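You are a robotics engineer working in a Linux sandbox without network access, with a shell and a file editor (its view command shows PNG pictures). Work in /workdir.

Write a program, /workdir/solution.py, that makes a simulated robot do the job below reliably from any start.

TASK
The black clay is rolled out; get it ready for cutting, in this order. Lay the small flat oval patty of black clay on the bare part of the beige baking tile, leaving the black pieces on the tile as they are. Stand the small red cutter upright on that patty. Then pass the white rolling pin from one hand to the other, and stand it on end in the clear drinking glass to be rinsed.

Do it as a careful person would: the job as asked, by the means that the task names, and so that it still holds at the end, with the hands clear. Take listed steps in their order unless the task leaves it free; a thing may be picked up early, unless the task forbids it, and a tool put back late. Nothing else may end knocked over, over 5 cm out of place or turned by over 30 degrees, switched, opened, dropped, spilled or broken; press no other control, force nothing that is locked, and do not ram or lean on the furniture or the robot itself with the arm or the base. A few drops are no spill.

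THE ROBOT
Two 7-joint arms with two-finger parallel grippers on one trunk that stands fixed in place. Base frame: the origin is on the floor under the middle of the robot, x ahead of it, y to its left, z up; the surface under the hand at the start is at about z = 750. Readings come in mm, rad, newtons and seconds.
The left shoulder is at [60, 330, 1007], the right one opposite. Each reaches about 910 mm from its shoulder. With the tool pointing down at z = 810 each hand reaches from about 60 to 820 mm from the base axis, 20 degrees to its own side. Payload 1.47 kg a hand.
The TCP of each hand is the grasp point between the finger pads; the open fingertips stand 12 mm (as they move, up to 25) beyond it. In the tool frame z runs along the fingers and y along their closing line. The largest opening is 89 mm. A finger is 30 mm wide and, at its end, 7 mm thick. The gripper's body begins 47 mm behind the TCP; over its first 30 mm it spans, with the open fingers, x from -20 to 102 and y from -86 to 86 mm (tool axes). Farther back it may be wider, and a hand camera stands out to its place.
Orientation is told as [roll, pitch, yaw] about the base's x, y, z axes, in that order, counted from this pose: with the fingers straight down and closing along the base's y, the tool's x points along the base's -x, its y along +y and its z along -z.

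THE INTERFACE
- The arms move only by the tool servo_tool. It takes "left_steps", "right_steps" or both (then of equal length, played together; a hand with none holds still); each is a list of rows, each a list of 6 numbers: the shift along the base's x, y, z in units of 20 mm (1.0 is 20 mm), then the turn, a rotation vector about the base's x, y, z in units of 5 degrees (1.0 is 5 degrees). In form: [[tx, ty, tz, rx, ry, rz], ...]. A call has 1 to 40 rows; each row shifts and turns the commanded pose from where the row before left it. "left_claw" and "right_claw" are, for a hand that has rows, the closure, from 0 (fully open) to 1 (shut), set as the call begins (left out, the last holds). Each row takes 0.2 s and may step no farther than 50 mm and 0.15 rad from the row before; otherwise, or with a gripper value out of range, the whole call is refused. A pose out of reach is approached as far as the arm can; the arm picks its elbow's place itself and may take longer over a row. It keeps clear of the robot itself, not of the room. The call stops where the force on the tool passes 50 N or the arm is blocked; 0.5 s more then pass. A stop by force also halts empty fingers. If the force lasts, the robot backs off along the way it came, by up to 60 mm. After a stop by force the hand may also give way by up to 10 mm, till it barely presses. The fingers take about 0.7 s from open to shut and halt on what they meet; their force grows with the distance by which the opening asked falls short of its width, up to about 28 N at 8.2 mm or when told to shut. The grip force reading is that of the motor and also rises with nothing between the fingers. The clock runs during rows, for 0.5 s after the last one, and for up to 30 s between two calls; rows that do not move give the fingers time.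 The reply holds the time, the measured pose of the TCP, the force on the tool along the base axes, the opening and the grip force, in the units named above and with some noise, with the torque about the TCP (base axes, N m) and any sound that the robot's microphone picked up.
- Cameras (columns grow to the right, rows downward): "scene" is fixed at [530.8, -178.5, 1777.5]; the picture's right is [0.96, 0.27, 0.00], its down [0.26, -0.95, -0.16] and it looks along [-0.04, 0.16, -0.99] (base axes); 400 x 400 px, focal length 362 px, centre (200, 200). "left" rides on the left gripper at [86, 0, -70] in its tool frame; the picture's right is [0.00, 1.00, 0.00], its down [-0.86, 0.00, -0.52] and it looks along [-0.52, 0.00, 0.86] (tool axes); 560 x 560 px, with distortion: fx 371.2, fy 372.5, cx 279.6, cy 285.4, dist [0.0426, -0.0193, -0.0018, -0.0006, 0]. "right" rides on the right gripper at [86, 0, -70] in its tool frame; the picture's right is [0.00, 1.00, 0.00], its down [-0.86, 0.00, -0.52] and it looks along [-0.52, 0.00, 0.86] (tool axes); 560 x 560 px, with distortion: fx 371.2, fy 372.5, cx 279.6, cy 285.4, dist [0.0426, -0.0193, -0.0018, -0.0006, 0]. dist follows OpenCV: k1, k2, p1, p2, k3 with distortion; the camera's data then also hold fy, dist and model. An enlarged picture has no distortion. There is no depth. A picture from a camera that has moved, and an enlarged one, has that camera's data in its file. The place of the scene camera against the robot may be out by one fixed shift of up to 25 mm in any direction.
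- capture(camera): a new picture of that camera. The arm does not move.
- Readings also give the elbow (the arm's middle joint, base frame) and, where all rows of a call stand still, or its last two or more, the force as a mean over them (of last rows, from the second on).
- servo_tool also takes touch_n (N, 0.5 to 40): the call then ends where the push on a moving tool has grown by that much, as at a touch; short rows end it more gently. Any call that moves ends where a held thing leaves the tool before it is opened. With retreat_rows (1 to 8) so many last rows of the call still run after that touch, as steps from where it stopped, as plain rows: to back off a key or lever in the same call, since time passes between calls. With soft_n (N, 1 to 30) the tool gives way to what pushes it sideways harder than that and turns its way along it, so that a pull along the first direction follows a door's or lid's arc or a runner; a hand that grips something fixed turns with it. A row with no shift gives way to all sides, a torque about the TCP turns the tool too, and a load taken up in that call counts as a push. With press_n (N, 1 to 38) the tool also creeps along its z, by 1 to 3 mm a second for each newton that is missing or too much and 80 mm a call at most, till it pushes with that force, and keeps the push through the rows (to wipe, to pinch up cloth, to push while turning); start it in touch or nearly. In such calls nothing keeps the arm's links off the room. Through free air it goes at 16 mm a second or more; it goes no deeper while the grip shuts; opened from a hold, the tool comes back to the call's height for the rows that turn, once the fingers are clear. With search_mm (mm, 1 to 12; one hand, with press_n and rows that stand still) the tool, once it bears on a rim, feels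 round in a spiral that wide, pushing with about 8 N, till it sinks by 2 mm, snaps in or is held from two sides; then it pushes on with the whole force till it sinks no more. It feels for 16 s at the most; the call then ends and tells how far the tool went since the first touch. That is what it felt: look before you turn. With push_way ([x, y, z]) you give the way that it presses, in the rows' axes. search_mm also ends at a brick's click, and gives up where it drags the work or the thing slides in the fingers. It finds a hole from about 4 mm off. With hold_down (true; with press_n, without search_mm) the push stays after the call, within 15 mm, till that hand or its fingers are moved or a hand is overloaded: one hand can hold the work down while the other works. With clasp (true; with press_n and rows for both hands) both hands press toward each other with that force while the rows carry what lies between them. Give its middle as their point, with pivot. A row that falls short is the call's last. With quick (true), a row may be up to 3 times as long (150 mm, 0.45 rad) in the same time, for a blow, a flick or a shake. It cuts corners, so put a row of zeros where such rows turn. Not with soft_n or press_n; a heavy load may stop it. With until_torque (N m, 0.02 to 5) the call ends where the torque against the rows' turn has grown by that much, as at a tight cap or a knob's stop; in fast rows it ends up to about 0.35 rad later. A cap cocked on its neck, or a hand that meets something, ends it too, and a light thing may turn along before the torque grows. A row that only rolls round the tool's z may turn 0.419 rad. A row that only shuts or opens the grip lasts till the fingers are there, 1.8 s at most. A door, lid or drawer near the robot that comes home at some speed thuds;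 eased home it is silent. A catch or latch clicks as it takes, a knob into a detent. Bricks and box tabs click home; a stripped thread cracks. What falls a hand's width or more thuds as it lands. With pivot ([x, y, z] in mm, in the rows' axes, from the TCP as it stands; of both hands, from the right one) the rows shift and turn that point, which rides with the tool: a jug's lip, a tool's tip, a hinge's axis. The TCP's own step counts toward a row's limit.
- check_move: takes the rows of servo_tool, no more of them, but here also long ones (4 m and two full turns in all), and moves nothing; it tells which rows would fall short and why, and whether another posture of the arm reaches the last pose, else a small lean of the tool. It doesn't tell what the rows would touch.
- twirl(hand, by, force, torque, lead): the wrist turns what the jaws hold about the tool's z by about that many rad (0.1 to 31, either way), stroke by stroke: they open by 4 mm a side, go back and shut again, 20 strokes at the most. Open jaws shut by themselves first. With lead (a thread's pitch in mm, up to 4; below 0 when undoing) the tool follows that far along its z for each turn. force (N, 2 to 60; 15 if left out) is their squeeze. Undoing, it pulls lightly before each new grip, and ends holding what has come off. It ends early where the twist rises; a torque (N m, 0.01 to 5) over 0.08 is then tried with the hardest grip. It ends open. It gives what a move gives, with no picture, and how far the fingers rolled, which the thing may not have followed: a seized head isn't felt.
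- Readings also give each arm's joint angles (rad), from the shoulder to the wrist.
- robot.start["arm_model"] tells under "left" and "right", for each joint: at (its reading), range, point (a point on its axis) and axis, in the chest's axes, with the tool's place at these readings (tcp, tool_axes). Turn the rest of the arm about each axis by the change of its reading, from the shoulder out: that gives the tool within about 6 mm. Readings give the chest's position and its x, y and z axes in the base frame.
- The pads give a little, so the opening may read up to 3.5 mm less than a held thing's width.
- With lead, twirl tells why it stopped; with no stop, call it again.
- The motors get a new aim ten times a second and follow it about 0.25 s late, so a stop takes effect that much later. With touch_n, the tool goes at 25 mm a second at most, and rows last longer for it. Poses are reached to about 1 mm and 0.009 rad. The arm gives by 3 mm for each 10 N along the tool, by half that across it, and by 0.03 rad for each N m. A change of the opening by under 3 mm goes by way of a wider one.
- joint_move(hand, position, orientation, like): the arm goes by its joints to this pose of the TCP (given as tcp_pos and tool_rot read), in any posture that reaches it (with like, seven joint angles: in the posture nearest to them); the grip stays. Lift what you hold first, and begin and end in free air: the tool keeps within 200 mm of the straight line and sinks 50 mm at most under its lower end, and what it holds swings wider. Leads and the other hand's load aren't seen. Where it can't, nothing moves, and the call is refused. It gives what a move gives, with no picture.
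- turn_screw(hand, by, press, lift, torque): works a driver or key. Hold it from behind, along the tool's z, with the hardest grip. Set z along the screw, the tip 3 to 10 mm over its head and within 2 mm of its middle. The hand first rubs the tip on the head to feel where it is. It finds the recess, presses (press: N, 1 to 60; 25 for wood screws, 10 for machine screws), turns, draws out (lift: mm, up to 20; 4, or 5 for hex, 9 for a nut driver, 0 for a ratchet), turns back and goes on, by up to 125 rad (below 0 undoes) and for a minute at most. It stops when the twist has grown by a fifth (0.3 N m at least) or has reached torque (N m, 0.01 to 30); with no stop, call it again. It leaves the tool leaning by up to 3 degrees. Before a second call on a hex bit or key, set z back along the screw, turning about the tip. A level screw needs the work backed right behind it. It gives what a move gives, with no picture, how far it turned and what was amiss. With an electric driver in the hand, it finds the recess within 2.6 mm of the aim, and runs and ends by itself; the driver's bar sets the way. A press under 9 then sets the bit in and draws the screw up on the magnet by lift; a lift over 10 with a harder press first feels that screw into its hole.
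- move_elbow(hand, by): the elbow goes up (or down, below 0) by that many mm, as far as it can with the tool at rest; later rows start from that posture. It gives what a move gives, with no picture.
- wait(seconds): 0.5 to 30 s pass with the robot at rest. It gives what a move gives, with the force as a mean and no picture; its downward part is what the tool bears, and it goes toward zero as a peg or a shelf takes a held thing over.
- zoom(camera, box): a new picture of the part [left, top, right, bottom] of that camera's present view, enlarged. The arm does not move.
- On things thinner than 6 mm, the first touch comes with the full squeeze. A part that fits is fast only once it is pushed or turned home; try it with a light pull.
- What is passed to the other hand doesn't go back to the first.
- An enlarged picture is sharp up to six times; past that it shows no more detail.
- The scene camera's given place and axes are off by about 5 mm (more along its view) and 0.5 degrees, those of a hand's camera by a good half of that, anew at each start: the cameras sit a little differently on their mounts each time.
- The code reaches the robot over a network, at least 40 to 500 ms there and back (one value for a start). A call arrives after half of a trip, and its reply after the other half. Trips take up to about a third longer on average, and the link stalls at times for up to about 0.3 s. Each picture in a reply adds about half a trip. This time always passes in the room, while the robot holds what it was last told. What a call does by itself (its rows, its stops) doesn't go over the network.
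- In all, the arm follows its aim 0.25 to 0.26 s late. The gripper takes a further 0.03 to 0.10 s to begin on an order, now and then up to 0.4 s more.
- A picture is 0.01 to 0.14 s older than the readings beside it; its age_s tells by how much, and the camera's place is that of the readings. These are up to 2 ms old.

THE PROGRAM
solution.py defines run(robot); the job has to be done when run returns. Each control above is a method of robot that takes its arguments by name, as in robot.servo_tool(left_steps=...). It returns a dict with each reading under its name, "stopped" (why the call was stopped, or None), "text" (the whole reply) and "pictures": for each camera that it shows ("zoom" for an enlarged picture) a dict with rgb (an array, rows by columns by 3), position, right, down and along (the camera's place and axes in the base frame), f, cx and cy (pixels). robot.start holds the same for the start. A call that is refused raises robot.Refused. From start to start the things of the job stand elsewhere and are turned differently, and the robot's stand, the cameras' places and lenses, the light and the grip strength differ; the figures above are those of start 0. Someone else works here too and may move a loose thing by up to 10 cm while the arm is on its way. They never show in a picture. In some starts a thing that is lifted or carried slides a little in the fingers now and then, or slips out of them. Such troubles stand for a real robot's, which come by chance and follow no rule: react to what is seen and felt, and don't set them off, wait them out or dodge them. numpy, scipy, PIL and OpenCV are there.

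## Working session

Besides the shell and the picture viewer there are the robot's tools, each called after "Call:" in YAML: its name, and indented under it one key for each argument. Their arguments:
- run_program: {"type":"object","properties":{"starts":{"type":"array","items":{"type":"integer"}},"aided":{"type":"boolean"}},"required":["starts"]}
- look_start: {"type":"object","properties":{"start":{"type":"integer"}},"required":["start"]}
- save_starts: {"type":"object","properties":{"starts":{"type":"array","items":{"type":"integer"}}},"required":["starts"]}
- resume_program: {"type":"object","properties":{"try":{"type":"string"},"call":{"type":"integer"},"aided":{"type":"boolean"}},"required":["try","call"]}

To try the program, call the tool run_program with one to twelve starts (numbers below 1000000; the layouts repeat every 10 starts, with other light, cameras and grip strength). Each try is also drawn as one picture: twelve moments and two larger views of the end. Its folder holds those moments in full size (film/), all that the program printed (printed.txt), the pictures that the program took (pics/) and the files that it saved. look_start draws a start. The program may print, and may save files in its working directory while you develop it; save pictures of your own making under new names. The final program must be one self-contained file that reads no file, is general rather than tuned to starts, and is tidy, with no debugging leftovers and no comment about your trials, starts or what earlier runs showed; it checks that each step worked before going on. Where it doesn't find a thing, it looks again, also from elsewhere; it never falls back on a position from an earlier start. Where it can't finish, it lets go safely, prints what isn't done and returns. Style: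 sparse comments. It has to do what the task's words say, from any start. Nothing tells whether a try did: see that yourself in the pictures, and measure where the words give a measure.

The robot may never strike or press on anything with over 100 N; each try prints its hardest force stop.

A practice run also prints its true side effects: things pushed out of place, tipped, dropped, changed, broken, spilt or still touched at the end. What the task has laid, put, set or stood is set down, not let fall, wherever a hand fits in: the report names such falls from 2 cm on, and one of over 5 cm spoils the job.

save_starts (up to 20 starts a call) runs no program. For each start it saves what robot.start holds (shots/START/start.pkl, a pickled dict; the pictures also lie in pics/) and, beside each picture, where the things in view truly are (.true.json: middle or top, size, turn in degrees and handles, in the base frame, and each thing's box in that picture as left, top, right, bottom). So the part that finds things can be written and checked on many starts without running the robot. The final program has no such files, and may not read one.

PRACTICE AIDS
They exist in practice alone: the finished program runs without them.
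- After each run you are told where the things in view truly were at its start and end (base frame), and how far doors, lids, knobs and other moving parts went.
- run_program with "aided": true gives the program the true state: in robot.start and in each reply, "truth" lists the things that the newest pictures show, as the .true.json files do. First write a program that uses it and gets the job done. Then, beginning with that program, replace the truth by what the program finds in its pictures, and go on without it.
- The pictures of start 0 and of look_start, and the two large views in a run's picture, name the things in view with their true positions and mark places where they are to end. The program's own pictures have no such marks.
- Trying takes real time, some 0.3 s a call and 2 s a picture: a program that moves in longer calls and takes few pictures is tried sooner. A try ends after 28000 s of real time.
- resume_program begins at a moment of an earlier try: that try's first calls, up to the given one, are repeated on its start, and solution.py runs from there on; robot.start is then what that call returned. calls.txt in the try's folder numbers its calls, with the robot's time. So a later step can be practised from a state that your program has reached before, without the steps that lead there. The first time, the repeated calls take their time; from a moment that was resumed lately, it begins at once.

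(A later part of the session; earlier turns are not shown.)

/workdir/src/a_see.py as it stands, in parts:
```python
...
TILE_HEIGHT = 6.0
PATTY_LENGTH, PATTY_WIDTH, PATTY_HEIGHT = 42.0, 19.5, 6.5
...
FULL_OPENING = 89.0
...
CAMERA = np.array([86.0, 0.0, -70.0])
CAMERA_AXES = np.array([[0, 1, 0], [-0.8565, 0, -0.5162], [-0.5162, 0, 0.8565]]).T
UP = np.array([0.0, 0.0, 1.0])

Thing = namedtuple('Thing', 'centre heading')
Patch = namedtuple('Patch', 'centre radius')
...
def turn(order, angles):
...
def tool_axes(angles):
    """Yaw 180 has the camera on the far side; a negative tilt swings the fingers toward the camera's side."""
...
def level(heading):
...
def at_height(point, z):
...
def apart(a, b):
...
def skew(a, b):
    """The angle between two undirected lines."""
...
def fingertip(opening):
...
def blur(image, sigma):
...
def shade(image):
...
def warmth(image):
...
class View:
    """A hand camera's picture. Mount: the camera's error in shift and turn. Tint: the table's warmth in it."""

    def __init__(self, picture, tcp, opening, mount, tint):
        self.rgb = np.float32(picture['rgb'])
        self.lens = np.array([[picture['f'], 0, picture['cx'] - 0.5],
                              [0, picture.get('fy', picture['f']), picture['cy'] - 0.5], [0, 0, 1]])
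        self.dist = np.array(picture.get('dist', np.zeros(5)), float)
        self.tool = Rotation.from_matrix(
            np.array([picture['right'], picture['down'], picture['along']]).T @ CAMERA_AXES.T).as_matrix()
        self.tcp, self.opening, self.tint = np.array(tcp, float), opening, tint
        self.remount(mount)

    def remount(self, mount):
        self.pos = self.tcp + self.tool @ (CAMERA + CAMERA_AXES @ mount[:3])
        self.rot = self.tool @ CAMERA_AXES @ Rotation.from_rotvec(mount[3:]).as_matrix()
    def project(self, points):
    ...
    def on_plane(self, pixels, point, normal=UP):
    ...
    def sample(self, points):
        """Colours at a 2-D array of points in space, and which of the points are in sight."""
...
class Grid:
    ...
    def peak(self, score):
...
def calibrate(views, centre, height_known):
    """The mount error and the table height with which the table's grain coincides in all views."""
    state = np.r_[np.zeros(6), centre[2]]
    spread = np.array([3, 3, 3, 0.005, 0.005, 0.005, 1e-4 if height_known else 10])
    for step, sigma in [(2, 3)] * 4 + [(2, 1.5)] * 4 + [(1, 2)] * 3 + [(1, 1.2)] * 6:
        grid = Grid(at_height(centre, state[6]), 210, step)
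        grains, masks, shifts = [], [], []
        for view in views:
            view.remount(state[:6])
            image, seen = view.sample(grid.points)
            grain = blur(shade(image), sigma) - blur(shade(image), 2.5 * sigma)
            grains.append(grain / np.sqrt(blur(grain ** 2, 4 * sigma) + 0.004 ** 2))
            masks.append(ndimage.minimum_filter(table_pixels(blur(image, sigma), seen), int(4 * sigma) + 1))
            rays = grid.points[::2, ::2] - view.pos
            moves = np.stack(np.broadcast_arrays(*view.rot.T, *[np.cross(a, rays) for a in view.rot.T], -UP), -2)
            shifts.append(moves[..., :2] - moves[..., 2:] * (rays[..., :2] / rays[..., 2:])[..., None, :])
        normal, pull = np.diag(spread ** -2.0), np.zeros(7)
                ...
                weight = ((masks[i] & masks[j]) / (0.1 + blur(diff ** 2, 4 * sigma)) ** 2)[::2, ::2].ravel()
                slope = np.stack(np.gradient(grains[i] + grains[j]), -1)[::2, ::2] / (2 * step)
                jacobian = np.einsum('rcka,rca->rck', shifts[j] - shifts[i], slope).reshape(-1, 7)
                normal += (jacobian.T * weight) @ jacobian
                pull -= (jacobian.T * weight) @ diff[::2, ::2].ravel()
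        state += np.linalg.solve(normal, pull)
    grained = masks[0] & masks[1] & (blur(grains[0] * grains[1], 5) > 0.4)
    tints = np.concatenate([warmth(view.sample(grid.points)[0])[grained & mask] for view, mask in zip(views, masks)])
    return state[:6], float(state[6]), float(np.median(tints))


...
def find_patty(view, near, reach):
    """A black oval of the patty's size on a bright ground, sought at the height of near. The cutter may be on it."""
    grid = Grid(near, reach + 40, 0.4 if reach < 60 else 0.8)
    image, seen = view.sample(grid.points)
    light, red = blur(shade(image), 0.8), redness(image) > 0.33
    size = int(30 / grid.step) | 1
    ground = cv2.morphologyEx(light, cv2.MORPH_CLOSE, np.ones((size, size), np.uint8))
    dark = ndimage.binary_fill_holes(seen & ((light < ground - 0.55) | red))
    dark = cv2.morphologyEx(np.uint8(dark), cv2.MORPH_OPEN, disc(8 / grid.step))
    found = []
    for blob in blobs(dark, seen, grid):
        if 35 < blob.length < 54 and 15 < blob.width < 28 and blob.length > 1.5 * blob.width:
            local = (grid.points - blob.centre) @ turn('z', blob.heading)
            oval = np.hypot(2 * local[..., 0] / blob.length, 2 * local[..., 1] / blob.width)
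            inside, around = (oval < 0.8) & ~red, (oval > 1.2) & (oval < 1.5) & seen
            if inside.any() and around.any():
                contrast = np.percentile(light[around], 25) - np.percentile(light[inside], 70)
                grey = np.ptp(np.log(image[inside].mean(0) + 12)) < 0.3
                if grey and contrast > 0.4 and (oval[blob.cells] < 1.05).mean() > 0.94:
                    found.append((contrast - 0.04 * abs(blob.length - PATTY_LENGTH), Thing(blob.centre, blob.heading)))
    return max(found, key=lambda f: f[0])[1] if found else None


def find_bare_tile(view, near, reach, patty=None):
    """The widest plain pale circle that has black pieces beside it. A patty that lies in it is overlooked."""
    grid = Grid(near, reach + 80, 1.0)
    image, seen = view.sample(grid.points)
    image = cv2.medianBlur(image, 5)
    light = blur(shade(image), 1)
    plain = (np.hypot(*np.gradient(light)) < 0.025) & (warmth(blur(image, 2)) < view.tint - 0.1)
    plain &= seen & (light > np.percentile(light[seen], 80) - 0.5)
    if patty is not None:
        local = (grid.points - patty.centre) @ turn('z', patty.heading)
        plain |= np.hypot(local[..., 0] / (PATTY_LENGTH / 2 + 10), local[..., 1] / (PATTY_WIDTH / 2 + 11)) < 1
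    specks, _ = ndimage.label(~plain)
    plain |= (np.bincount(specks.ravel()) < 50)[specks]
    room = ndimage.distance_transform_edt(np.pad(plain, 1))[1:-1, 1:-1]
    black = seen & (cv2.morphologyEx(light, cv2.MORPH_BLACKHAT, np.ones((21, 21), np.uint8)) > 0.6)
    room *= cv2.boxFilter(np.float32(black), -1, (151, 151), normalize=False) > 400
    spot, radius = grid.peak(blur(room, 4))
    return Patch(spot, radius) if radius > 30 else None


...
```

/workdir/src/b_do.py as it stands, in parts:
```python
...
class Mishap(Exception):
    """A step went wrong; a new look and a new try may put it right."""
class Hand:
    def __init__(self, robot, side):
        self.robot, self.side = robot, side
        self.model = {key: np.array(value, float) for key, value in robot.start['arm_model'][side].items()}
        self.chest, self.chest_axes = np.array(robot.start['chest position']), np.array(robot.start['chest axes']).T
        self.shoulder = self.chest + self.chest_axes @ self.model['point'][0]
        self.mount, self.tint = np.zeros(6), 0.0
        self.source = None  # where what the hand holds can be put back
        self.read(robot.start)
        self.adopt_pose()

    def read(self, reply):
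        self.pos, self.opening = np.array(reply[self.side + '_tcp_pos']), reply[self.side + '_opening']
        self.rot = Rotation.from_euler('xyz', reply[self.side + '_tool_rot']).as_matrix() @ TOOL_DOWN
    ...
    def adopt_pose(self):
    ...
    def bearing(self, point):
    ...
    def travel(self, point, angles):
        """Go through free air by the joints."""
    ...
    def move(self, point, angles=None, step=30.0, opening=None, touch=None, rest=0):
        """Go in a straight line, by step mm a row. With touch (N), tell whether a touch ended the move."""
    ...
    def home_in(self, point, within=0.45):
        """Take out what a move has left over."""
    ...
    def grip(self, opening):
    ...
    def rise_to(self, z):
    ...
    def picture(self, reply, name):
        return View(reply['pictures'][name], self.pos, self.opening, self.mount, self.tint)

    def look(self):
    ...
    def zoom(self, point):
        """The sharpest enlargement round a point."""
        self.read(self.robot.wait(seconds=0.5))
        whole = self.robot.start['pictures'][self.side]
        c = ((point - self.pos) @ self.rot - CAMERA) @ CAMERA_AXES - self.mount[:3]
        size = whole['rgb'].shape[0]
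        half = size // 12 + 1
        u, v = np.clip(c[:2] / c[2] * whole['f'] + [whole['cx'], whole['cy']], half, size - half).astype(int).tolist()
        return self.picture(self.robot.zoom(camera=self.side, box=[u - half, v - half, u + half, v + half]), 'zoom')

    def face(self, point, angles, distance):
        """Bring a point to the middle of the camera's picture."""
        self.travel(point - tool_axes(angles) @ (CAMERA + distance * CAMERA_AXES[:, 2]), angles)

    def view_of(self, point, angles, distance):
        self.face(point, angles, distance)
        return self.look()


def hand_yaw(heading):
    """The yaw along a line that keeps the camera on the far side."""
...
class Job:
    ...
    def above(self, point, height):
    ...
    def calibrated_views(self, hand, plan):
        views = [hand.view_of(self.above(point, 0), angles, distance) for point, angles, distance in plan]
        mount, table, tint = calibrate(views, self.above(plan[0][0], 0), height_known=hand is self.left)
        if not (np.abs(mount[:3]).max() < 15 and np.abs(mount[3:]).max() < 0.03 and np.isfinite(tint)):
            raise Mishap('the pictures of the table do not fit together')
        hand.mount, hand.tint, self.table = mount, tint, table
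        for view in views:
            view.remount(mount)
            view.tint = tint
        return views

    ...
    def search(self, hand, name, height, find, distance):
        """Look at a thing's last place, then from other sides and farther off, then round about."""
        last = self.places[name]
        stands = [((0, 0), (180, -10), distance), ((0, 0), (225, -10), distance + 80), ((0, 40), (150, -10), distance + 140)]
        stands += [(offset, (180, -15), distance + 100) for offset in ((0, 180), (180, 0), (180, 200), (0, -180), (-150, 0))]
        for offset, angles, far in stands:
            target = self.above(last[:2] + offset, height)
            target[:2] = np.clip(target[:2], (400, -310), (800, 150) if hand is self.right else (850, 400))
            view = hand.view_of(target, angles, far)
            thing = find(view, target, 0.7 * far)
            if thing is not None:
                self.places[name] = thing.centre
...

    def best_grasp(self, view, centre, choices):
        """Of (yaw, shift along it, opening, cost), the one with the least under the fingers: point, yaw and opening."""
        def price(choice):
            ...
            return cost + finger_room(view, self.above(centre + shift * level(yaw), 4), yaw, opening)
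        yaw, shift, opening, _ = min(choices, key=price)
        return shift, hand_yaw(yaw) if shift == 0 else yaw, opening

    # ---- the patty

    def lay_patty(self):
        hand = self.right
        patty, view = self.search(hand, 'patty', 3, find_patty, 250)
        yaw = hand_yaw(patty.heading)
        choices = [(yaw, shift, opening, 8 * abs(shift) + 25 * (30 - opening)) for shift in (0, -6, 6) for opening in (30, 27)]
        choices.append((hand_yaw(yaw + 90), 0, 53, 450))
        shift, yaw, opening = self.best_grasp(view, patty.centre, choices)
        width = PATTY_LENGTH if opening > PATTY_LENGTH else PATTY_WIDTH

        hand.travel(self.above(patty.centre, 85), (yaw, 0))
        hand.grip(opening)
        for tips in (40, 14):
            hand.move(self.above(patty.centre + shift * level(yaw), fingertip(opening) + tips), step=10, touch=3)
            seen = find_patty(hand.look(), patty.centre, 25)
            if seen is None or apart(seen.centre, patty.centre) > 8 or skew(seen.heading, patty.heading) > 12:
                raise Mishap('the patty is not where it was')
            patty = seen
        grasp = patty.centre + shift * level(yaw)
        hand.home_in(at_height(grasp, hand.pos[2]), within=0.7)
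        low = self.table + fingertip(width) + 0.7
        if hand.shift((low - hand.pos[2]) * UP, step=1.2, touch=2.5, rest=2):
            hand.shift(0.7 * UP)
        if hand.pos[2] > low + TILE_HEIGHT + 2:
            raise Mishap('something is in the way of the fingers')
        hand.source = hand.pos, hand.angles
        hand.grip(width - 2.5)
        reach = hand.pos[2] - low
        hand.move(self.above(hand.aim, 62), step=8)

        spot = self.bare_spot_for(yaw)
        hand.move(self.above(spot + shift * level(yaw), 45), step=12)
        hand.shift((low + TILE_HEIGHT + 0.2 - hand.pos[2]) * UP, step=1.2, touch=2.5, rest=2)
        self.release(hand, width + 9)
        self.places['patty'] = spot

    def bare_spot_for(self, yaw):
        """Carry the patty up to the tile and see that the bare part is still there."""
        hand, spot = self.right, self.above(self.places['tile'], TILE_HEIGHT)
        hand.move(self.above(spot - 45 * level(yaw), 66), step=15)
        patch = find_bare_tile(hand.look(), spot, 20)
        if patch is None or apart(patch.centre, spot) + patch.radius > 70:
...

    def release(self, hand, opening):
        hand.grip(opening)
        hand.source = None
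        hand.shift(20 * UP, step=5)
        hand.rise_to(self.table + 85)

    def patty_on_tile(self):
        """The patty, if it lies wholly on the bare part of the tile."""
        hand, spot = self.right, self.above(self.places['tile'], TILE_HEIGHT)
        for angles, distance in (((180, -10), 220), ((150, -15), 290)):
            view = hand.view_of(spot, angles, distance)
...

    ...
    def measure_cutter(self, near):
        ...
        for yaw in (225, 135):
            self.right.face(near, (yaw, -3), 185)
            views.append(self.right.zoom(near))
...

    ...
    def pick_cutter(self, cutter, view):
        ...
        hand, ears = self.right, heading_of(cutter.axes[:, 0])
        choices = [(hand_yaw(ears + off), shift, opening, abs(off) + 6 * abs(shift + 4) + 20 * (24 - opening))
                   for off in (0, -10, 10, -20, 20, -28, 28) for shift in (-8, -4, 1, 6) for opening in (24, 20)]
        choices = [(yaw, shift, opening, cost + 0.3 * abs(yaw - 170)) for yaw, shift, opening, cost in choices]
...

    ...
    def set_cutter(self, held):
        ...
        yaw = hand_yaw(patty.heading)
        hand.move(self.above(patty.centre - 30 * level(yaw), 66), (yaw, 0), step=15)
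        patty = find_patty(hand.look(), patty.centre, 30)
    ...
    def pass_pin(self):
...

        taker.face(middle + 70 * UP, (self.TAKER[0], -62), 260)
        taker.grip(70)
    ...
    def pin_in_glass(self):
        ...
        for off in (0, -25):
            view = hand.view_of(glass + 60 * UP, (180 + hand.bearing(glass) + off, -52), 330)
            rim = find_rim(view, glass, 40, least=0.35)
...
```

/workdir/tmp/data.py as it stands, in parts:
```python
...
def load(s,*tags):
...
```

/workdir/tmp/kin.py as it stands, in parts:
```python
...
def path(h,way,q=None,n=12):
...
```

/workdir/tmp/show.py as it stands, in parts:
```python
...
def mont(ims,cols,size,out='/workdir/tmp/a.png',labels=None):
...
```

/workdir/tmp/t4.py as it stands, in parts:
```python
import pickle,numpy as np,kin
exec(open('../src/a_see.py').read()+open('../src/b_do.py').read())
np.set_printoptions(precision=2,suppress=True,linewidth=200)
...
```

```bash
cd /workdir; cat src/c_dev.py; cat tmp/build.sh; cat tmp/data.py; cat tmp/show.py; ls runs; ls runs/013_start14 runs/013_start14/pics | head -80
```

```text
# ================= dev wrapper
import functools, time as _t
np.set_printoptions(precision=1, suppress=True, linewidth=250)
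_log = open('log.txt', 'w', buffering=1)
_T = {}
_NAMES = ('black clay patty', 'red dot cutter', 'rolling pin', 'rinse glass')
def _fmt(x):
    if isinstance(x, Cutter): return 'C%s t%.0f e%.0f m%.2f' % (x.centre, np.degrees(np.arccos(np.clip(abs(x.axes[2, 2]), -1, 1))), heading_of(x.axes[:, 0]) % 180, x.misfit)
    if isinstance(x, (Thing, Patch)): return '%s/%.0f' % (x[0], x[1])
    if isinstance(x, Blob): return '%s a%.0f' % (x.centre, x.area)
    if isinstance(x, tuple): return '(' + ', '.join(_fmt(y) for y in x) + ')'
    if isinstance(x, float): return '%.2f' % x
    if isinstance(x, View): return 'view'
    return str(x)
def _wrap(owner, name):
    f = owner[name] if isinstance(owner, dict) else getattr(owner, name)
    @functools.wraps(f)
    def g(*a, **k):
        try: r = f(*a, **k)
        except Exception as e:
            print('  !', name, repr(e)[:150], file=_log); raise
        print('  *', name, _fmt(r), file=_log); return r
    if isinstance(owner, dict): owner[name] = g
    else: setattr(owner, name, g)
for _n in 'calibrate find_patty find_bare_tile find_red_spot find_cutter find_held_cutter find_pin find_pin_top find_rim'.split(): _wrap(globals(), _n)
for _n in 'best_grasp pick_cutter cutter_in_hand cutter_on_patty pick_pin pin_in_glass lay_patty set_cutter pass_pin stand_pin'.split(): _wrap(Job, _n)
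class _Proxy:
    def __init__(s, r): s.r = r; s.start = r.start; s.Refused = r.Refused; s.n = 0; s.shown = {}
    def __getattr__(s, name):
        def call(**k):
            try: L = getattr(s.r, name)(**k)
            except s.r.Refused as e:
                print('REFUSED', name, str(e)[:200], file=_log); raise
            s.n += 1; h = k.get('hand') or k.get('camera') or ('left' if 'left_steps' in k else 'right'); ch = []
            for t in L.get('truth', []):
                if t['name'] in _NAMES:
                    _T[t['name']] = t; d = (t['centre'], t.get('tilt'))
                    if s.shown.get(t['name']) != d: s.shown[t['name']] = d; ch.append('%s%s t%s' % (t['name'].split()[-1], np.array(d[0]).astype(int), d[1]))
            if name in ('capture', 'zoom', 'wait'):
                if name != 'wait' or ch: print(s.n, name, h, *ch, file=_log)
            else: print(s.n, name[:5], h[0], np.array(L[h + '_tcp_pos']), 'o%.1f' % L[h + '_opening'], 'e%.0f' % L[h + '_elbow'][1], (L['stopped'] or '')[:90], *ch, file=_log)
            return L
        return call
_run = run
def run(robot):
    p = _Proxy(robot)
    _run(p)
cd /workdir/src; if [ "$1" = final ]; then cat a_see.py b_do.py > ../solution.py; else cat a_see.py b_do.py c_dev.py $1 > ../solution.py; fi; cd /workdir; python3 -m py_compile solution.py && wc -l solution.py
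import pickle,numpy as np,sys,os
sys.path.insert(0,'/workdir/src')
from a_see import *
np.set_printoptions(precision=1,suppress=True,linewidth=200)
M=pickle.load(open('/workdir/tmp/m3.pkl','rb')) if os.path.exists('/workdir/tmp/m3.pkl') else {}
def load(s,*tags):
    out=[]
    for x in pickle.load(open(f'/workdir/runs/010_start{s}/shots.pkl','rb')):
        if x['tag'] in tags:
            p=x['pic']; R=np.array([p['right'],p['down'],p['along']]).T@CAMERA_AXES.T
            m,z,t=M.get((s,x['hand']),(np.zeros(6),750,0))
            v=View(p,p['position']-R@CAMERA,x['o'],m); v.T=x['T']; v.tag=x['tag']; v.tint=t; v.z=z; out.append(v)
    return out
if __name__=='__main__':
    for s in range(10,20):
        a=M[s,'right']=calibrate(load(s,'survey'),[520,-220,750],False); b=M[s,'left']=calibrate(load(s,'lsurvey'),[720,200,a[1]],True)
        print(s,a[0][:3],np.degrees(a[0][3:]),np.round(a[1:],2).tolist(),b[0][:3],np.degrees(b[0][3:]),np.round(b[1:],2).tolist())
    pickle.dump(M,open('/workdir/tmp/m3.pkl','wb'))
import sys,pickle,numpy as np,cv2
def mont(ims,cols,size,out='/workdir/tmp/a.png',labels=None):
    rows=(len(ims)+cols-1)//cols; M=np.zeros((rows*size,cols*size,3),np.uint8)
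    for i,im in enumerate(ims):
        if im.dtype!=np.uint8: im=np.clip(im,0,255).astype(np.uint8)
        if im.ndim==2: im=np.dstack([im]*3)
        s=size/max(im.shape[:2]); im=cv2.resize(im,None,fx=s,fy=s,interpolation=cv2.INTER_AREA if s<1 else cv2.INTER_LINEAR)[:size,:size].copy()
        if labels: cv2.putText(im,str(labels[i]),(3,13),0,0.45,(0,255,0),1)
        M[i//cols*size:i//cols*size+im.shape[0],i%cols*size:i%cols*size+im.shape[1]]=im
    cv2.imwrite(out,M[...,::-1])
if __name__=='__main__':
    ims=[];lab=[]
    for f in sys.argv[3].split(','):
        for s in pickle.load(open(f'/workdir/runs/{f}/shots.pkl','rb')):
            if s['tag'] in sys.argv[4:]: ims.append(np.array(s['pic']['rgb'])); lab.append(f[9:]+s['tag'])
    mont(ims,int(sys.argv[1]),int(sys.argv[2]),labels=lab)
002_start0
003_start0
004_start0
005_start0
006_start0
007_start1
007_start10
007_start2
007_start3
007_start4
007_start5
007_start6
007_start7
007_start8
007_start9
008_start1
008_start2
008_start5
008_start6
008_start7
008_start8
009_start0
010_start10
010_start11
010_start12
010_start13
010_start14
010_start15
010_start16
010_start17
010_start18
010_start19
011_start14
012_start14
013_start14
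runs/013_start14:
calls.txt
film
film.png
log.txt
pics
printed.txt
solution.py

runs/013_start14/pics:
000_left.json
000_left.png
000_right.json
000_right.png
000_scene.json
000_scene.png
006_right.json
006_right.png
010_right.json
010_right.png
014_right.json
014_right.png
017_right.json
017_right.png
021_right.json
021_right.png
025_left.json
025_left.png
028_left.json
028_left.png
032_left.json
032_left.png
035_left.json
035_left.png
040_right.json
040_right.png
046_right.json
046_right.png
050_right.json
050_right.png
059_right.json
059_right.png
064_right.json
064_right.png
075_right.json
075_right.png
078_right.json
078_right.png
082_right.json
082_right.png
088_right.json
088_right.png
091_right.json
091_right.png
096_right.json
096_right.png
102_right.json
102_right.png
105_right.json
105_right.png
110_right.json
110_right.png
116_right.json
116_right.png
119_right.json
119_right.png
124_right.json
124_right.png
129_right.json
129_right.png
133_right.json
133_right.png
```

```bash
cd /workdir; head -125 runs/013_start14/log.txt | cut -c1-200; cat runs/013_start14/pics/006_right.json; nproc
```

```text
1 joint l [ 480.2  250.  1099.7] o88.7 e326  patty[ 396 -207  753] tNone cutter[ 524 -193  756] t0 pin[ 475 -324  764] t0 glass[670 180 796] t0
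2 joint r [ 470.4 -229.8 1049.5] o89.1 e-319 
3 joint r [ 574.6 -219.8 1072.9] o89.1 e-318 
5 capture right
6 joint r [ 519.7 -211.3  979.3] o89.1 e-323 
8 capture right
9 joint r [ 515.4 -199.7  941.2] o89.1 e-315 
11 capture right
12 joint r [ 541.2 -277.7  960.4] o89.1 e-324 
14 capture right
15 joint r [ 577.3 -220.1  919.3] o89.1 e-319 
17 capture right
  * calibrate ([-0.9 -1.1  2.  -0.   0.  -0. ], 749.86, 0.28)
  * find_bare_tile [452.7 -86.5 755.9]/37
  * find_bare_tile [439.7 -98.5 755.9]/52
  * find_bare_tile None
  * find_bare_tile [439.7 -99.5 755.9]/52
  * find_bare_tile None
  * find_patty [ 395.9 -207.6  752.9]/-172
  * find_patty None
  * find_patty [ 395.8 -207.4  752.9]/-170
  * find_patty [ 395.8 -207.8  752.9]/-171
  * find_patty [ 396.  -207.5  752.9]/-173
  * find_red_spot [ 523.3 -193.1  758.9] a202
  * find_red_spot [ 523.5 -193.3  758.9] a192
  * find_red_spot [ 523.4 -192.8  758.9] a194
  * find_red_spot [ 523.5 -192.1  758.9] a226
  * find_red_spot [ 523.1 -192.5  758.9] a229
  * find_pin [ 473.6 -323.6  763.9]/-2
  * find_pin [ 474.7 -324.5  763.9]/-2
  * find_pin None
  * find_pin [ 473.7 -322.5  763.9]/-2
  * find_pin [ 475.7 -324.4  763.9]/-2
18 joint l [ 668.7  230.  1061.7] o88.7 e323 
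20 capture left
21 joint l [ 707.6  349.7 1097.4] o88.7 e332 
23 capture left
24 joint l [ 705.2  167.9 1066.5] o88.7 e290 
26 capture left
27 joint l [706.6 150.  979.2] o88.7 e311 
29 capture left
  * calibrate ([-0.5  0.4  4.7  0.   0.   0. ], 749.86, 0.42)
  * find_rim [669.6 180.9 840.9]/38
  * find_rim [670.6 180.9 840.9]/38
  * find_rim [669.6 179.9 840.9]/38
  * find_rim [669.6 179.9 840.9]/38
30 joint l [ 480.4  249.2 1100. ] o88.7 e316 
31 joint r [ 417.3 -207.8  902. ] o89.1 e-312 
33 capture right
  * find_patty [ 395.7 -207.6  752.9]/-170
  * best_grasp (0, 190.06, 30)
34 joint r [ 396.  -206.8  834.2] o89.1 e-312 
35 servo r [ 395.7 -207.6  834.8] o29.5 e-313 
36 servo r [ 396.  -207.8  814.7] o29.5 e-312 
38 capture right
  * find_patty [ 395.7 -207.4  752.9]/-170
39 servo r [ 395.6 -207.7  789. ] o29.5 e-310 
41 capture right
  * find_patty [ 395.8 -207.3  752.9]/-171
42 servo r [ 395.7 -207.6  789.3] o29.5 e-310 
43 servo r [ 396.1 -206.8  775.7] o29.5 e-312 
44 servo r [ 396.1 -206.8  775.9] o18.9 e-312 
45 servo r [ 395.2 -206.7  812.4] o18.4 e-311  patty[ 395 -207  790] tNone
46 servo r [483.5 -91.1 815.9] o18.4 e-291  patty[483 -91 793] tNone
47 wait right patty[483 -92 793] tNone
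48 capture right
  * find_bare_tile None
49 servo r [483.7 -91.2 840.4] o18.4 e-291  patty[484 -91 817] tNone
50 joint r [456.3 -98.6 905.2] o18.4 e-305  patty[460 -99 883] tNone
52 capture right
  * find_bare_tile [459.7 -80.5 755.9]/32
53 joint r [459.5 -80.5 834.9] o18.4 e-299  patty[459 -81 812] tNone
54 servo r [459.5 -80.7 795.1] o18.4 e-298  patty[459 -81 772] tNone
55 servo r [460.1 -80.9 781.7] o18.4 e-297  patty[460 -81 759] tNone
56 servo r [460.1 -80.9 781.7] o28.4 e-297 
57 servo r [459.6 -81.  801.4] o28.4 e-297 
58 servo r [459.  -80.9 834.7] o28.4 e-299 
  * lay_patty None
59 joint r [466.2 -80.6 877.6] o28.4 e-300 
61 capture right
  * find_patty [459.4 -81.  758.9]/-170
  * find_bare_tile None
62 joint r [473.3 -88.4 945.1] o28.4 e-301 
64 capture right
  * find_patty [459.7 -81.2 758.9]/-170
  * find_bare_tile [ 458.7 -114.5  755.9]/35
65 joint r [477.2 -80.2 902. ] o28.4 e-300 
67 capture right
  * find_patty [456.9 -81.  752.9]/-170
  * best_grasp (0, 190.25, 30)
68 joint r [456.9 -79.9 834.9] o28.4 e-300 
69 servo r [456.7 -80.4 834.7] o30.4 e-298 
70 servo r [456.7 -80.8 815.2] o30.4 e-297 
72 capture right
  * find_patty [455.8 -81.7 752.9]/-170
73 servo r [454.9 -81.7 788.5] o30.4 e-297 
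75 capture right
  * find_patty None
  ! lay_patty Mishap('the patty is not where it was')
76 servo r [455.6 -81.7 834.6] o30.4 e-302 
77 joint r [474.5 -81.5 902.8] o30.4 e-301 
79 capture right
  * find_patty [457.4 -81.3 752.9]/-170
  * best_grasp (0, 189.95, 30)
80 joint r [456.5 -81.6 834.5] o30.4 e-298 
81 servo r [456.9 -81.5 835.1] o30.4 e-296 
82 servo r [457.6 -81.  815.5] o30.4 e-299 
84 capture right
  * find_patty [455.8 -81.5 752.9]/-170
85 servo r [455.7 -81.5 789.1] o30.4 e-296 
87 capture right
  * find_patty None
  ! lay_patty Mishap('the patty is not where it was')
88 servo r [455.1 -82.  835.3] o30.4 e-300 
89 joint r [474.2 -81.9 901.8] o30.4 e-301 
91 capture right
  * find_patty [457.3 -81.1 752.9]/-170
  * best_grasp (0, 190.01, 30)
92 joint r [457.2 -80.7 834.7] o30.4 e-297 
93 servo r [457.1 -81.1 834.7] o30.4 e-297 
94 servo r [457.3 -81.5 814.8] o30.4 e-299 
96 capture right
  * find_patty [455.8 -81.6 752.9]/-171
97 servo r [455.9 -81.8 789.2] o30.4 e-298 
99 capture right
{"position": [640.1, -220.3, 1163.4], "right": [-0.0004, -1.0, 0.0003], "down": [-0.961, 0.0006, 0.2763], "along": [-0.2763, -0.0002, -0.961], "f": 371.2, "cx": 279.6, "cy": 285.4, "fy": 372.5, "dist": [0.0426, -0.0193, -0.0018, -0.0006, 0], "model": "radial", "age_s": 0.109}2
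```

```bash
cd /workdir; python3 - <<'E'
import sys; sys.path.insert(0,'tmp')
from show import *
import glob
fs=['006','010','014','017','021','040','046','050','059','064','075','078']
mont([cv2.imread(f'runs/013_start14/pics/{f}_right.png')[...,::-1] for f in fs],4,400,labels=fs)
E
```

```text
(no output)
```

View /workdir/tmp/a.png

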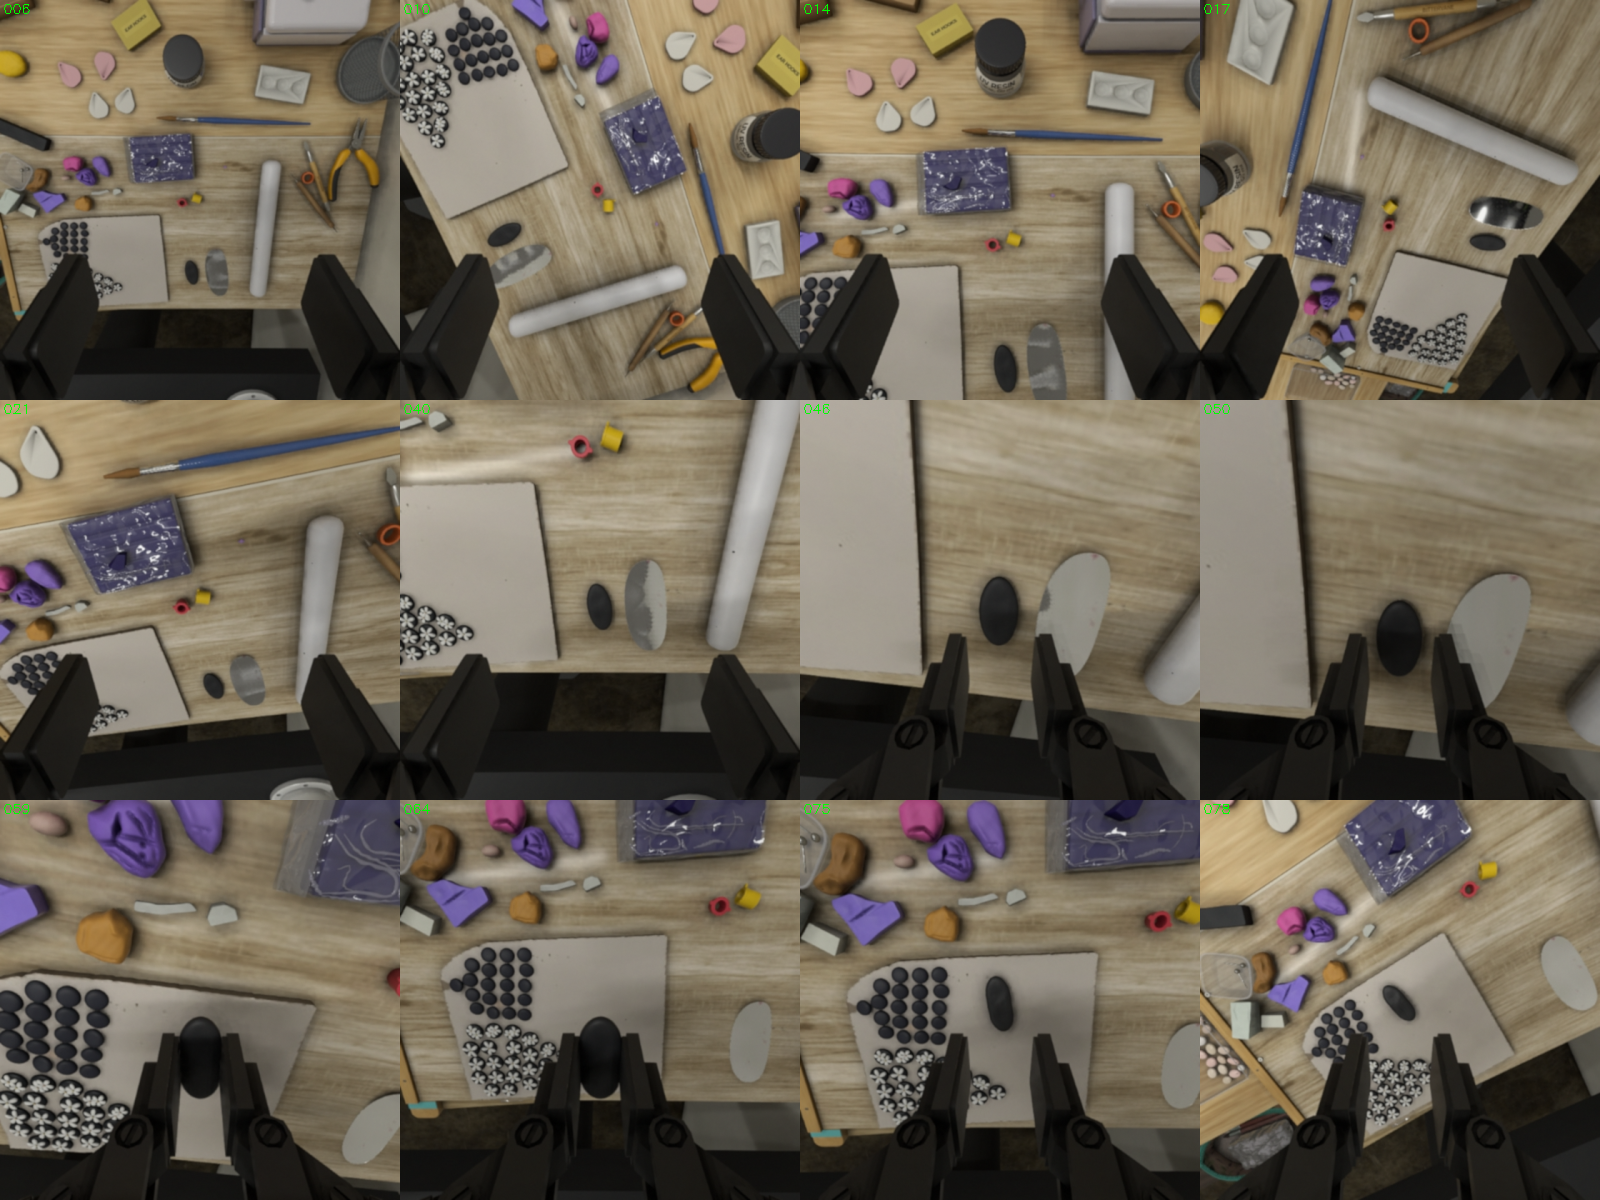

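```bash
cd /workdir; cp -r src src_v1; python3 - <<'E'
import re
a=open('src/a_see.py').read()
def rep(s,old,new,n=1):
    assert s.count(old)>=1,old
    return s.replace(old,new)
a=rep(a,"Thing = namedtuple","Calibration = namedtuple('Calibration', 'mount table tint')\nThing = namedtuple")
a=rep(a,'''    """A hand camera's picture. Mount: the camera's error in shift and turn. Tint: the table's warmth in it."""

    def __init__(self, picture, tcp, opening, mount, tint):''','''    """A hand camera's picture."""

    def __init__(self, picture, tcp, opening, calibration):''')
a=rep(a,'''        self.tcp, self.opening, self.tint = np.array(tcp, float), opening, tint
        self.remount(mount)

    def remount(self, mount):
''','''        self.tcp, self.opening = np.array(tcp, float), opening
        self.adopt(calibration)

    def adopt(self, calibration):
        mount, self.table, self.tint = calibration
''')
a=rep(a,'''    """The mount error and the table height with which the table's grain coincides in all views."""''','''    """The camera's mount error and the table's height with which its grain coincides in all views, and its warmth."""''')
a=rep(a,"view.remount(state[:6])","view.adopt(Calibration(state[:6], state[6], 0))")
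a=rep(a,"    return state[:6], float(state[6]), float(np.median(tints))","    return Calibration(state[:6], float(state[6]), float(np.median(tints)))")
a=rep(a,'''    """A black oval of the patty's size on a bright ground, sought at the height of near. The cutter may be on it."""''','''    """A black oval of the patty's size, on the table or on the tile. The cutter may be on it."""''')
a=rep(a,'''                    found.append((contrast - 0.04 * abs(blob.length - PATTY_LENGTH), Thing(blob.centre, blob.heading)))
''','''                    on_tile = np.percentile(warmth(image[around]), 70) < view.tint - 0.1
                    height = view.table + TILE_HEIGHT * on_tile + 3
                    centre = view.on_plane([view.project(blob.centre)], height * UP)[0]
                    found.append((contrast - 0.04 * abs(blob.length - PATTY_LENGTH), Thing(centre, blob.heading)))
''')
a=rep(a,'''    spot, radius = grid.peak(blur(room, 4))
''','''    spot, radius = grid.peak(blur(room, 4) * (np.linalg.norm(grid.points - near, axis=-1) <= reach))
''')
a=rep(a,'''def find_bare_tile(''','''def shows_held_patty(view, shift):
    points = view.tcp + np.array([[(shift + x, y, 20.0) for x in (-6, 0, 6) for y in (-3, 3)]]) @ view.tool.T
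    return np.median(shade(view.sample(points)[0])) < np.percentile(shade(view.rgb), 70) - 0.5


def find_bare_tile(''')
open('src/a_see.py','w').write(a)

b=open('src/b_do.py').read()
b=rep(b,"self.mount, self.tint = np.zeros(6), 0.0","self.calibration = Calibration(np.zeros(6), 750.0, 0.0)")
b=rep(b,"self.opening, self.mount, self.tint)","self.opening, self.calibration)")
b=rep(b,"CAMERA_AXES - self.mount[:3]","CAMERA_AXES - self.calibration.mount[:3]")
b=rep(b,'''    def face(self, point, angles, distance):
        """Bring a point to the middle of the camera's picture."""
        self.travel(point - tool_axes(angles) @ (CAMERA + distance * CAMERA_AXES[:, 2]), angles)

    def view_of(self, point, angles, distance):
        self.face(point, angles, distance)
        return self.look()
''','''    def face(self, point, angles, distance, high=0.2):
        """Bring a point into the camera's picture, high enough above its middle to be clear of the fingers."""
        self.travel(point - tool_axes(angles) @ (CAMERA + CAMERA_AXES @ [0, -high * distance, distance]), angles)

    def view_of(self, *where):
        self.face(*where)
        return self.look()
''')
b=rep(b,"hand.view_of(self.above(point, 0), angles, distance) for","hand.view_of(self.above(point, 0), angles, distance, 0) for")
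b=rep(b,'''        mount, table, tint = calibrate(views, self.above(plan[0][0], 0), height_known=hand is self.left)
        if not (np.abs(mount[:3]).max() < 15 and np.abs(mount[3:]).max() < 0.03 and np.isfinite(tint)):
            raise Mishap('the pictures of the table do not fit together')
        hand.mount, hand.tint, self.table = mount, tint, table
        for view in views:
            view.remount(mount)
            view.tint = tint
''','''        found = calibrate(views, self.above(plan[0][0], 0), height_known=hand is self.left)
        if not (np.abs(found.mount[:3]).max() < 15 and np.abs(found.mount[3:]).max() < 0.03 and np.isfinite(found.tint)):
            raise Mishap('the pictures of the table do not fit together')
        hand.calibration, self.table = found, found.table
        for view in views:
            view.adopt(found)
''')
b=rep(b,"stands = [((0, 0), (180, -10), distance), ((0, 0), (225, -10), distance + 80), ((0, 40), (150, -10), distance + 140)]",
 "stands = [((0, 0), (180, -5), distance), ((0, 0), (225, -5), distance + 80), ((0, 40), (150, -5), distance + 140)]")
b=rep(b,"stands += [(offset, (180, -15)","stands += [(offset, (180, -10)")
b=rep(b,'''        """Of (yaw, shift along it, opening, cost), the one with the least under the fingers: point, yaw and opening."""''','''        """Of (yaw, the thing's place along the tool's x, opening, cost), the one with the least under the fingers."""''')
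b=rep(b,'''        yaw, shift, opening, _ = min(choices, key=price)
        return shift, hand_yaw(yaw) if shift == 0 else yaw, opening
''','''        return min(choices, key=price)[:3]
''')
b=rep(b,"shift, yaw, opening = self.best_grasp","yaw, shift, opening = self.best_grasp")
i=b.index("    def lay_patty(self):"); j=b.index("    def release(self")
b=b[:i]+'''    def lay_patty(self):
        hand = self.right
        patty, view = self.search(hand, 'patty', 3, find_patty, 250)
        spot = self.search(hand, 'tile', TILE_HEIGHT, lambda *where: find_bare_tile(*where, patty), 280)[0].centre
        yaw, shift, width = self.pick_patty(patty, view)
        hand.move(self.above(spot + 50 * level(yaw), 64), step=15)
        view = hand.look()
        if not shows_held_patty(view, shift):
            raise Mishap('the patty is not between the fingers')
        if find_bare_tile(view, spot, 8) is None:
            raise Mishap('the tile is not where it was')
        hand.move(self.above(spot + shift * level(yaw), 45), step=12)
        hand.shift((spot[2] + fingertip(width) + 0.9 - hand.pos[2]) * UP, step=1.2, touch=2.5, rest=2)
        self.release(hand, width + 9)
        self.places['patty'] = spot

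    def pick_patty(self, patty, view):
        hand, yaw = self.right, hand_yaw(patty.heading)
        choices = [(yaw, shift, opening, 8 * abs(shift) + 25 * (30 - opening)) for shift in (0, -6, 6) for opening in (30, 27)]
        choices.append((hand_yaw(yaw + 90), 0, 53, 450))
        yaw, shift, opening = self.best_grasp(view, patty.centre, choices)
        width = PATTY_LENGTH if opening > PATTY_LENGTH else PATTY_WIDTH
        hand.travel(self.above(patty.centre, 95), (yaw, 0))
        hand.grip(opening)
        for tips in (37, 14):
            if hand.move(patty.centre + shift * level(yaw) + (fingertip(opening) + tips) * UP, step=10, touch=3):
                raise Mishap('something is in the way of the fingers')
            seen = find_patty(hand.look(), patty.centre, 25)
            if seen is None or apart(seen.centre, patty.centre) > 8 or skew(seen.heading, patty.heading) > 12:
                raise Mishap('the patty is not where it was')
            patty = seen
        hand.home_in(at_height(patty.centre + shift * level(yaw), hand.pos[2]), within=0.7)
        low = patty.centre[2] - 3 + fingertip(width) + 0.7
        if hand.shift((low - hand.pos[2]) * UP, step=1.2, touch=2.5, rest=2):
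            hand.shift(0.7 * UP)
        if hand.pos[2] > low + TILE_HEIGHT + 2:
            raise Mishap('something is in the way of the fingers')
        hand.source = hand.pos, hand.angles
        hand.grip(width - 2.5)
        hand.move(self.above(hand.aim, 60), step=8)
        return yaw, shift, width

'''+b[j:]
b=rep(b,"for angles, distance in (((180, -10), 220), ((150, -15), 290)):","for angles, distance in (((180, -5), 260), ((150, -10), 320)):")
b=rep(b,'''        hand.shift(20 * UP, step=5)
        hand.rise_to(self.table + 85)
''','''        hand.shift(20 * UP, step=5)
        hand.rise_to(self.table + 85)
        hand.grip(FULL_OPENING)
''')
b=rep(b,"6 * abs(shift + 4)","6 * abs(shift - 4)")
b=rep(b,"for shift in (-8, -4, 1, 6)","for shift in (8, 4, -1, -6)")
b=rep(b,"patty.centre - 30 * level(yaw)","patty.centre + 30 * level(yaw)")
b=rep(b,"self.right.face(near, (yaw, -3), 185)","self.right.face(near, (yaw, -3), 185, 0)")
b=rep(b,"taker.face(middle + 70 * UP, (self.TAKER[0], -62), 260)","taker.face(middle + 70 * UP, (self.TAKER[0], -62), 260, 0)")
b=rep(b,"(180 + hand.bearing(glass) + off, -52), 330)","(180 + hand.bearing(glass) + off, -52), 330, 0)")
b=rep(b,'''            self.adopt_pose()
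            if touch is None or''','''            self.adopt_pose()
            if 'left the tool' in stop:
                self.source = None
            if touch is None or''')
open('src/b_do.py','w').write(b)
c=open('src/c_dev.py').read()
c=rep(c,"find_patty find_bare_tile","find_patty shows_held_patty find_bare_tile")
c=rep(c,"_T = {}","_T = {}\nimport pickle\n_V = []")
c=rep(c,"_run = run\n","""_pic = Hand.picture
def _picture(s, reply, name):
    v = _pic(s, reply, name)
    _V.append(dict(n=s.robot.n, side=s.side, name=name, pic={k: (np.array(x, np.uint8) if k == 'rgb' else x) for k, x in reply['pictures'][name].items()}, tcp=s.pos, o=s.opening, T=dict(_T), hand=s))
    return v
Hand.picture = _picture
_run = run
""")
c=rep(c,"    _run(p)\n","""    try: _run(p)
    finally:
        for v in _V: v['cal'] = tuple(v.pop('hand').calibration)
        pickle.dump(_V, open('views.pkl', 'wb'))
""")
open('src/c_dev.py','w').write(c)
E
cat > tmp/live.py <<'E'
import pickle,numpy as np,sys,os,glob
sys.path.insert(0,'/workdir/src'); sys.path.insert(0,'/workdir/tmp')
from a_see import *
from show import mont
np.set_printoptions(precision=1,suppress=True,linewidth=200)
def views(run):
    out={}
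    for x in pickle.load(open(glob.glob(f'/workdir/runs/{run}*')[0]+'/views.pkl','rb')):
        v=View(x['pic'],x['tcp'],x['o'],Calibration(*x['cal'])); v.T=x['T']; v.n=x['n']; v.name=x['name']; v.side=x['side']; out[x['n']]=v
    return out
if __name__=='__main__':
    V=views(sys.argv[1]); ns=[int(a) for a in sys.argv[4:]] or list(V)
    mont([V[n].rgb for n in ns],int(sys.argv[2]),int(sys.argv[3]),labels=ns)
E
sh tmp/build.sh; df -h /workdir | tail -1
```

```text
1053 solution.py
/dev/vda        252G  2.1G   80G   3% /
```

Call:
run_program:
  starts: [14]
  aided: true

```text
start 14: the program ran to its end; ended at 367 s after 226 calls; force stops 0; side effects: none; picture: runs/014_start14/film.png
truly, at the start (base frame, mm): black clay patty middle [396.0, -207.0, 753.0]; baking tile top [437.0, -95.0, 756.0], turned -90.0 degrees; red dot cutter middle [524.0, -193.0, 756.0], turned -90.0 degrees; rolling pin middle [475.0, -324.0, 764.0], turned -2.0 degrees; rinse glass middle [670.0, 180.0, 796.0], turned -90.0 degrees; daisy charm middle [391.0, 27.0, 758.0], turned -90.0 degrees; daisy charm middle [374.0, 24.0, 758.0], turned -90.0 degrees; oval steel scraper middle [395.0, -251.0, 752.0], turned 8.0 degrees; daisy charm middle [356.0, 25.0, 758.0], turned -90.0 degrees; two-flower charm middle [409.0, 21.0, 758.0], turned -160.0 degrees; daisy charm middle [392.0, 10.0, 758.0], turned -90.0 degrees; daisy charm middle [375.0, 6.0, 758.0], turned -90.0 degrees; daisy charm middle [357.0, 6.0, 758.0], turned -90.0 degrees; daisy charm middle [341.0, 13.0, 758.0], turned -90.0 degrees; two-flower charm middle [411.0, 3.0, 758.0], turned -80.0 degrees; plain black clay disc middle [433.0, 15.0, 758.0]
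truly, at the end (base frame, mm): black clay patty middle [442.0, -98.0, 759.0]; baking tile top [437.0, -95.0, 756.0], turned -90.0 degrees; red dot cutter middle [441.0, -97.0, 769.0], turned 11.0 degrees; rolling pin middle [482.0, -321.0, 764.0], turned -2.0 degrees; rinse glass middle [670.0, 180.0, 796.0], turned -90.0 degrees; yellow dot cutter middle [531.0, -216.0, 756.0], turned -105.0 degrees; dark purple clay offcut middle [586.0, -153.0, 775.0]; oval steel scraper middle [395.0, -251.0, 752.0], turned 8.0 degrees; lilac clay crumb middle [578.0, -260.0, 751.0], turned -90.0 degrees; wrapped purple clay block middle [592.0, -161.0, 760.0], turned -86.0 degrees; white clay offcut middle [540.0, -91.0, 754.0]; daisy charm middle [371.0, -79.0, 758.0], turned -90.0 degrees; resin brush middle [645.0, -270.0, 755.0], turned 88.0 degrees; orange ring cutter middle [562.0, -386.0, 755.0], turned -90.0 degrees; ball stylus middle [520.0, -403.0, 755.0], turned 41.0 degrees; baking tile middle [414.0, -61.0, 753.0], turned -90.0 degrees
truly, parts that move: clay scale tare button slides from 0 (shut) to 2 (open) mm: -0 at the start, -0 to -0 on the way, -0 at the end; UV lamp start key slides from 0 (shut) to 2 (open) mm: -0 at the start, -0 to -0 on the way, -0 at the end; pliers handle turns from 0 (shut) to 14 (open) degrees: -0 at the start, -0 to -0 on the way, -0 at the end
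Trying again: the rolling pin is in the way of the fingers
Trying again: the top of the rolling pin was not found
Trying again: the rolling pin is in the way of the fingers
Trying again: the top of the rolling pin was not found
Not done: pass the rolling pin and stand it in the glass
```

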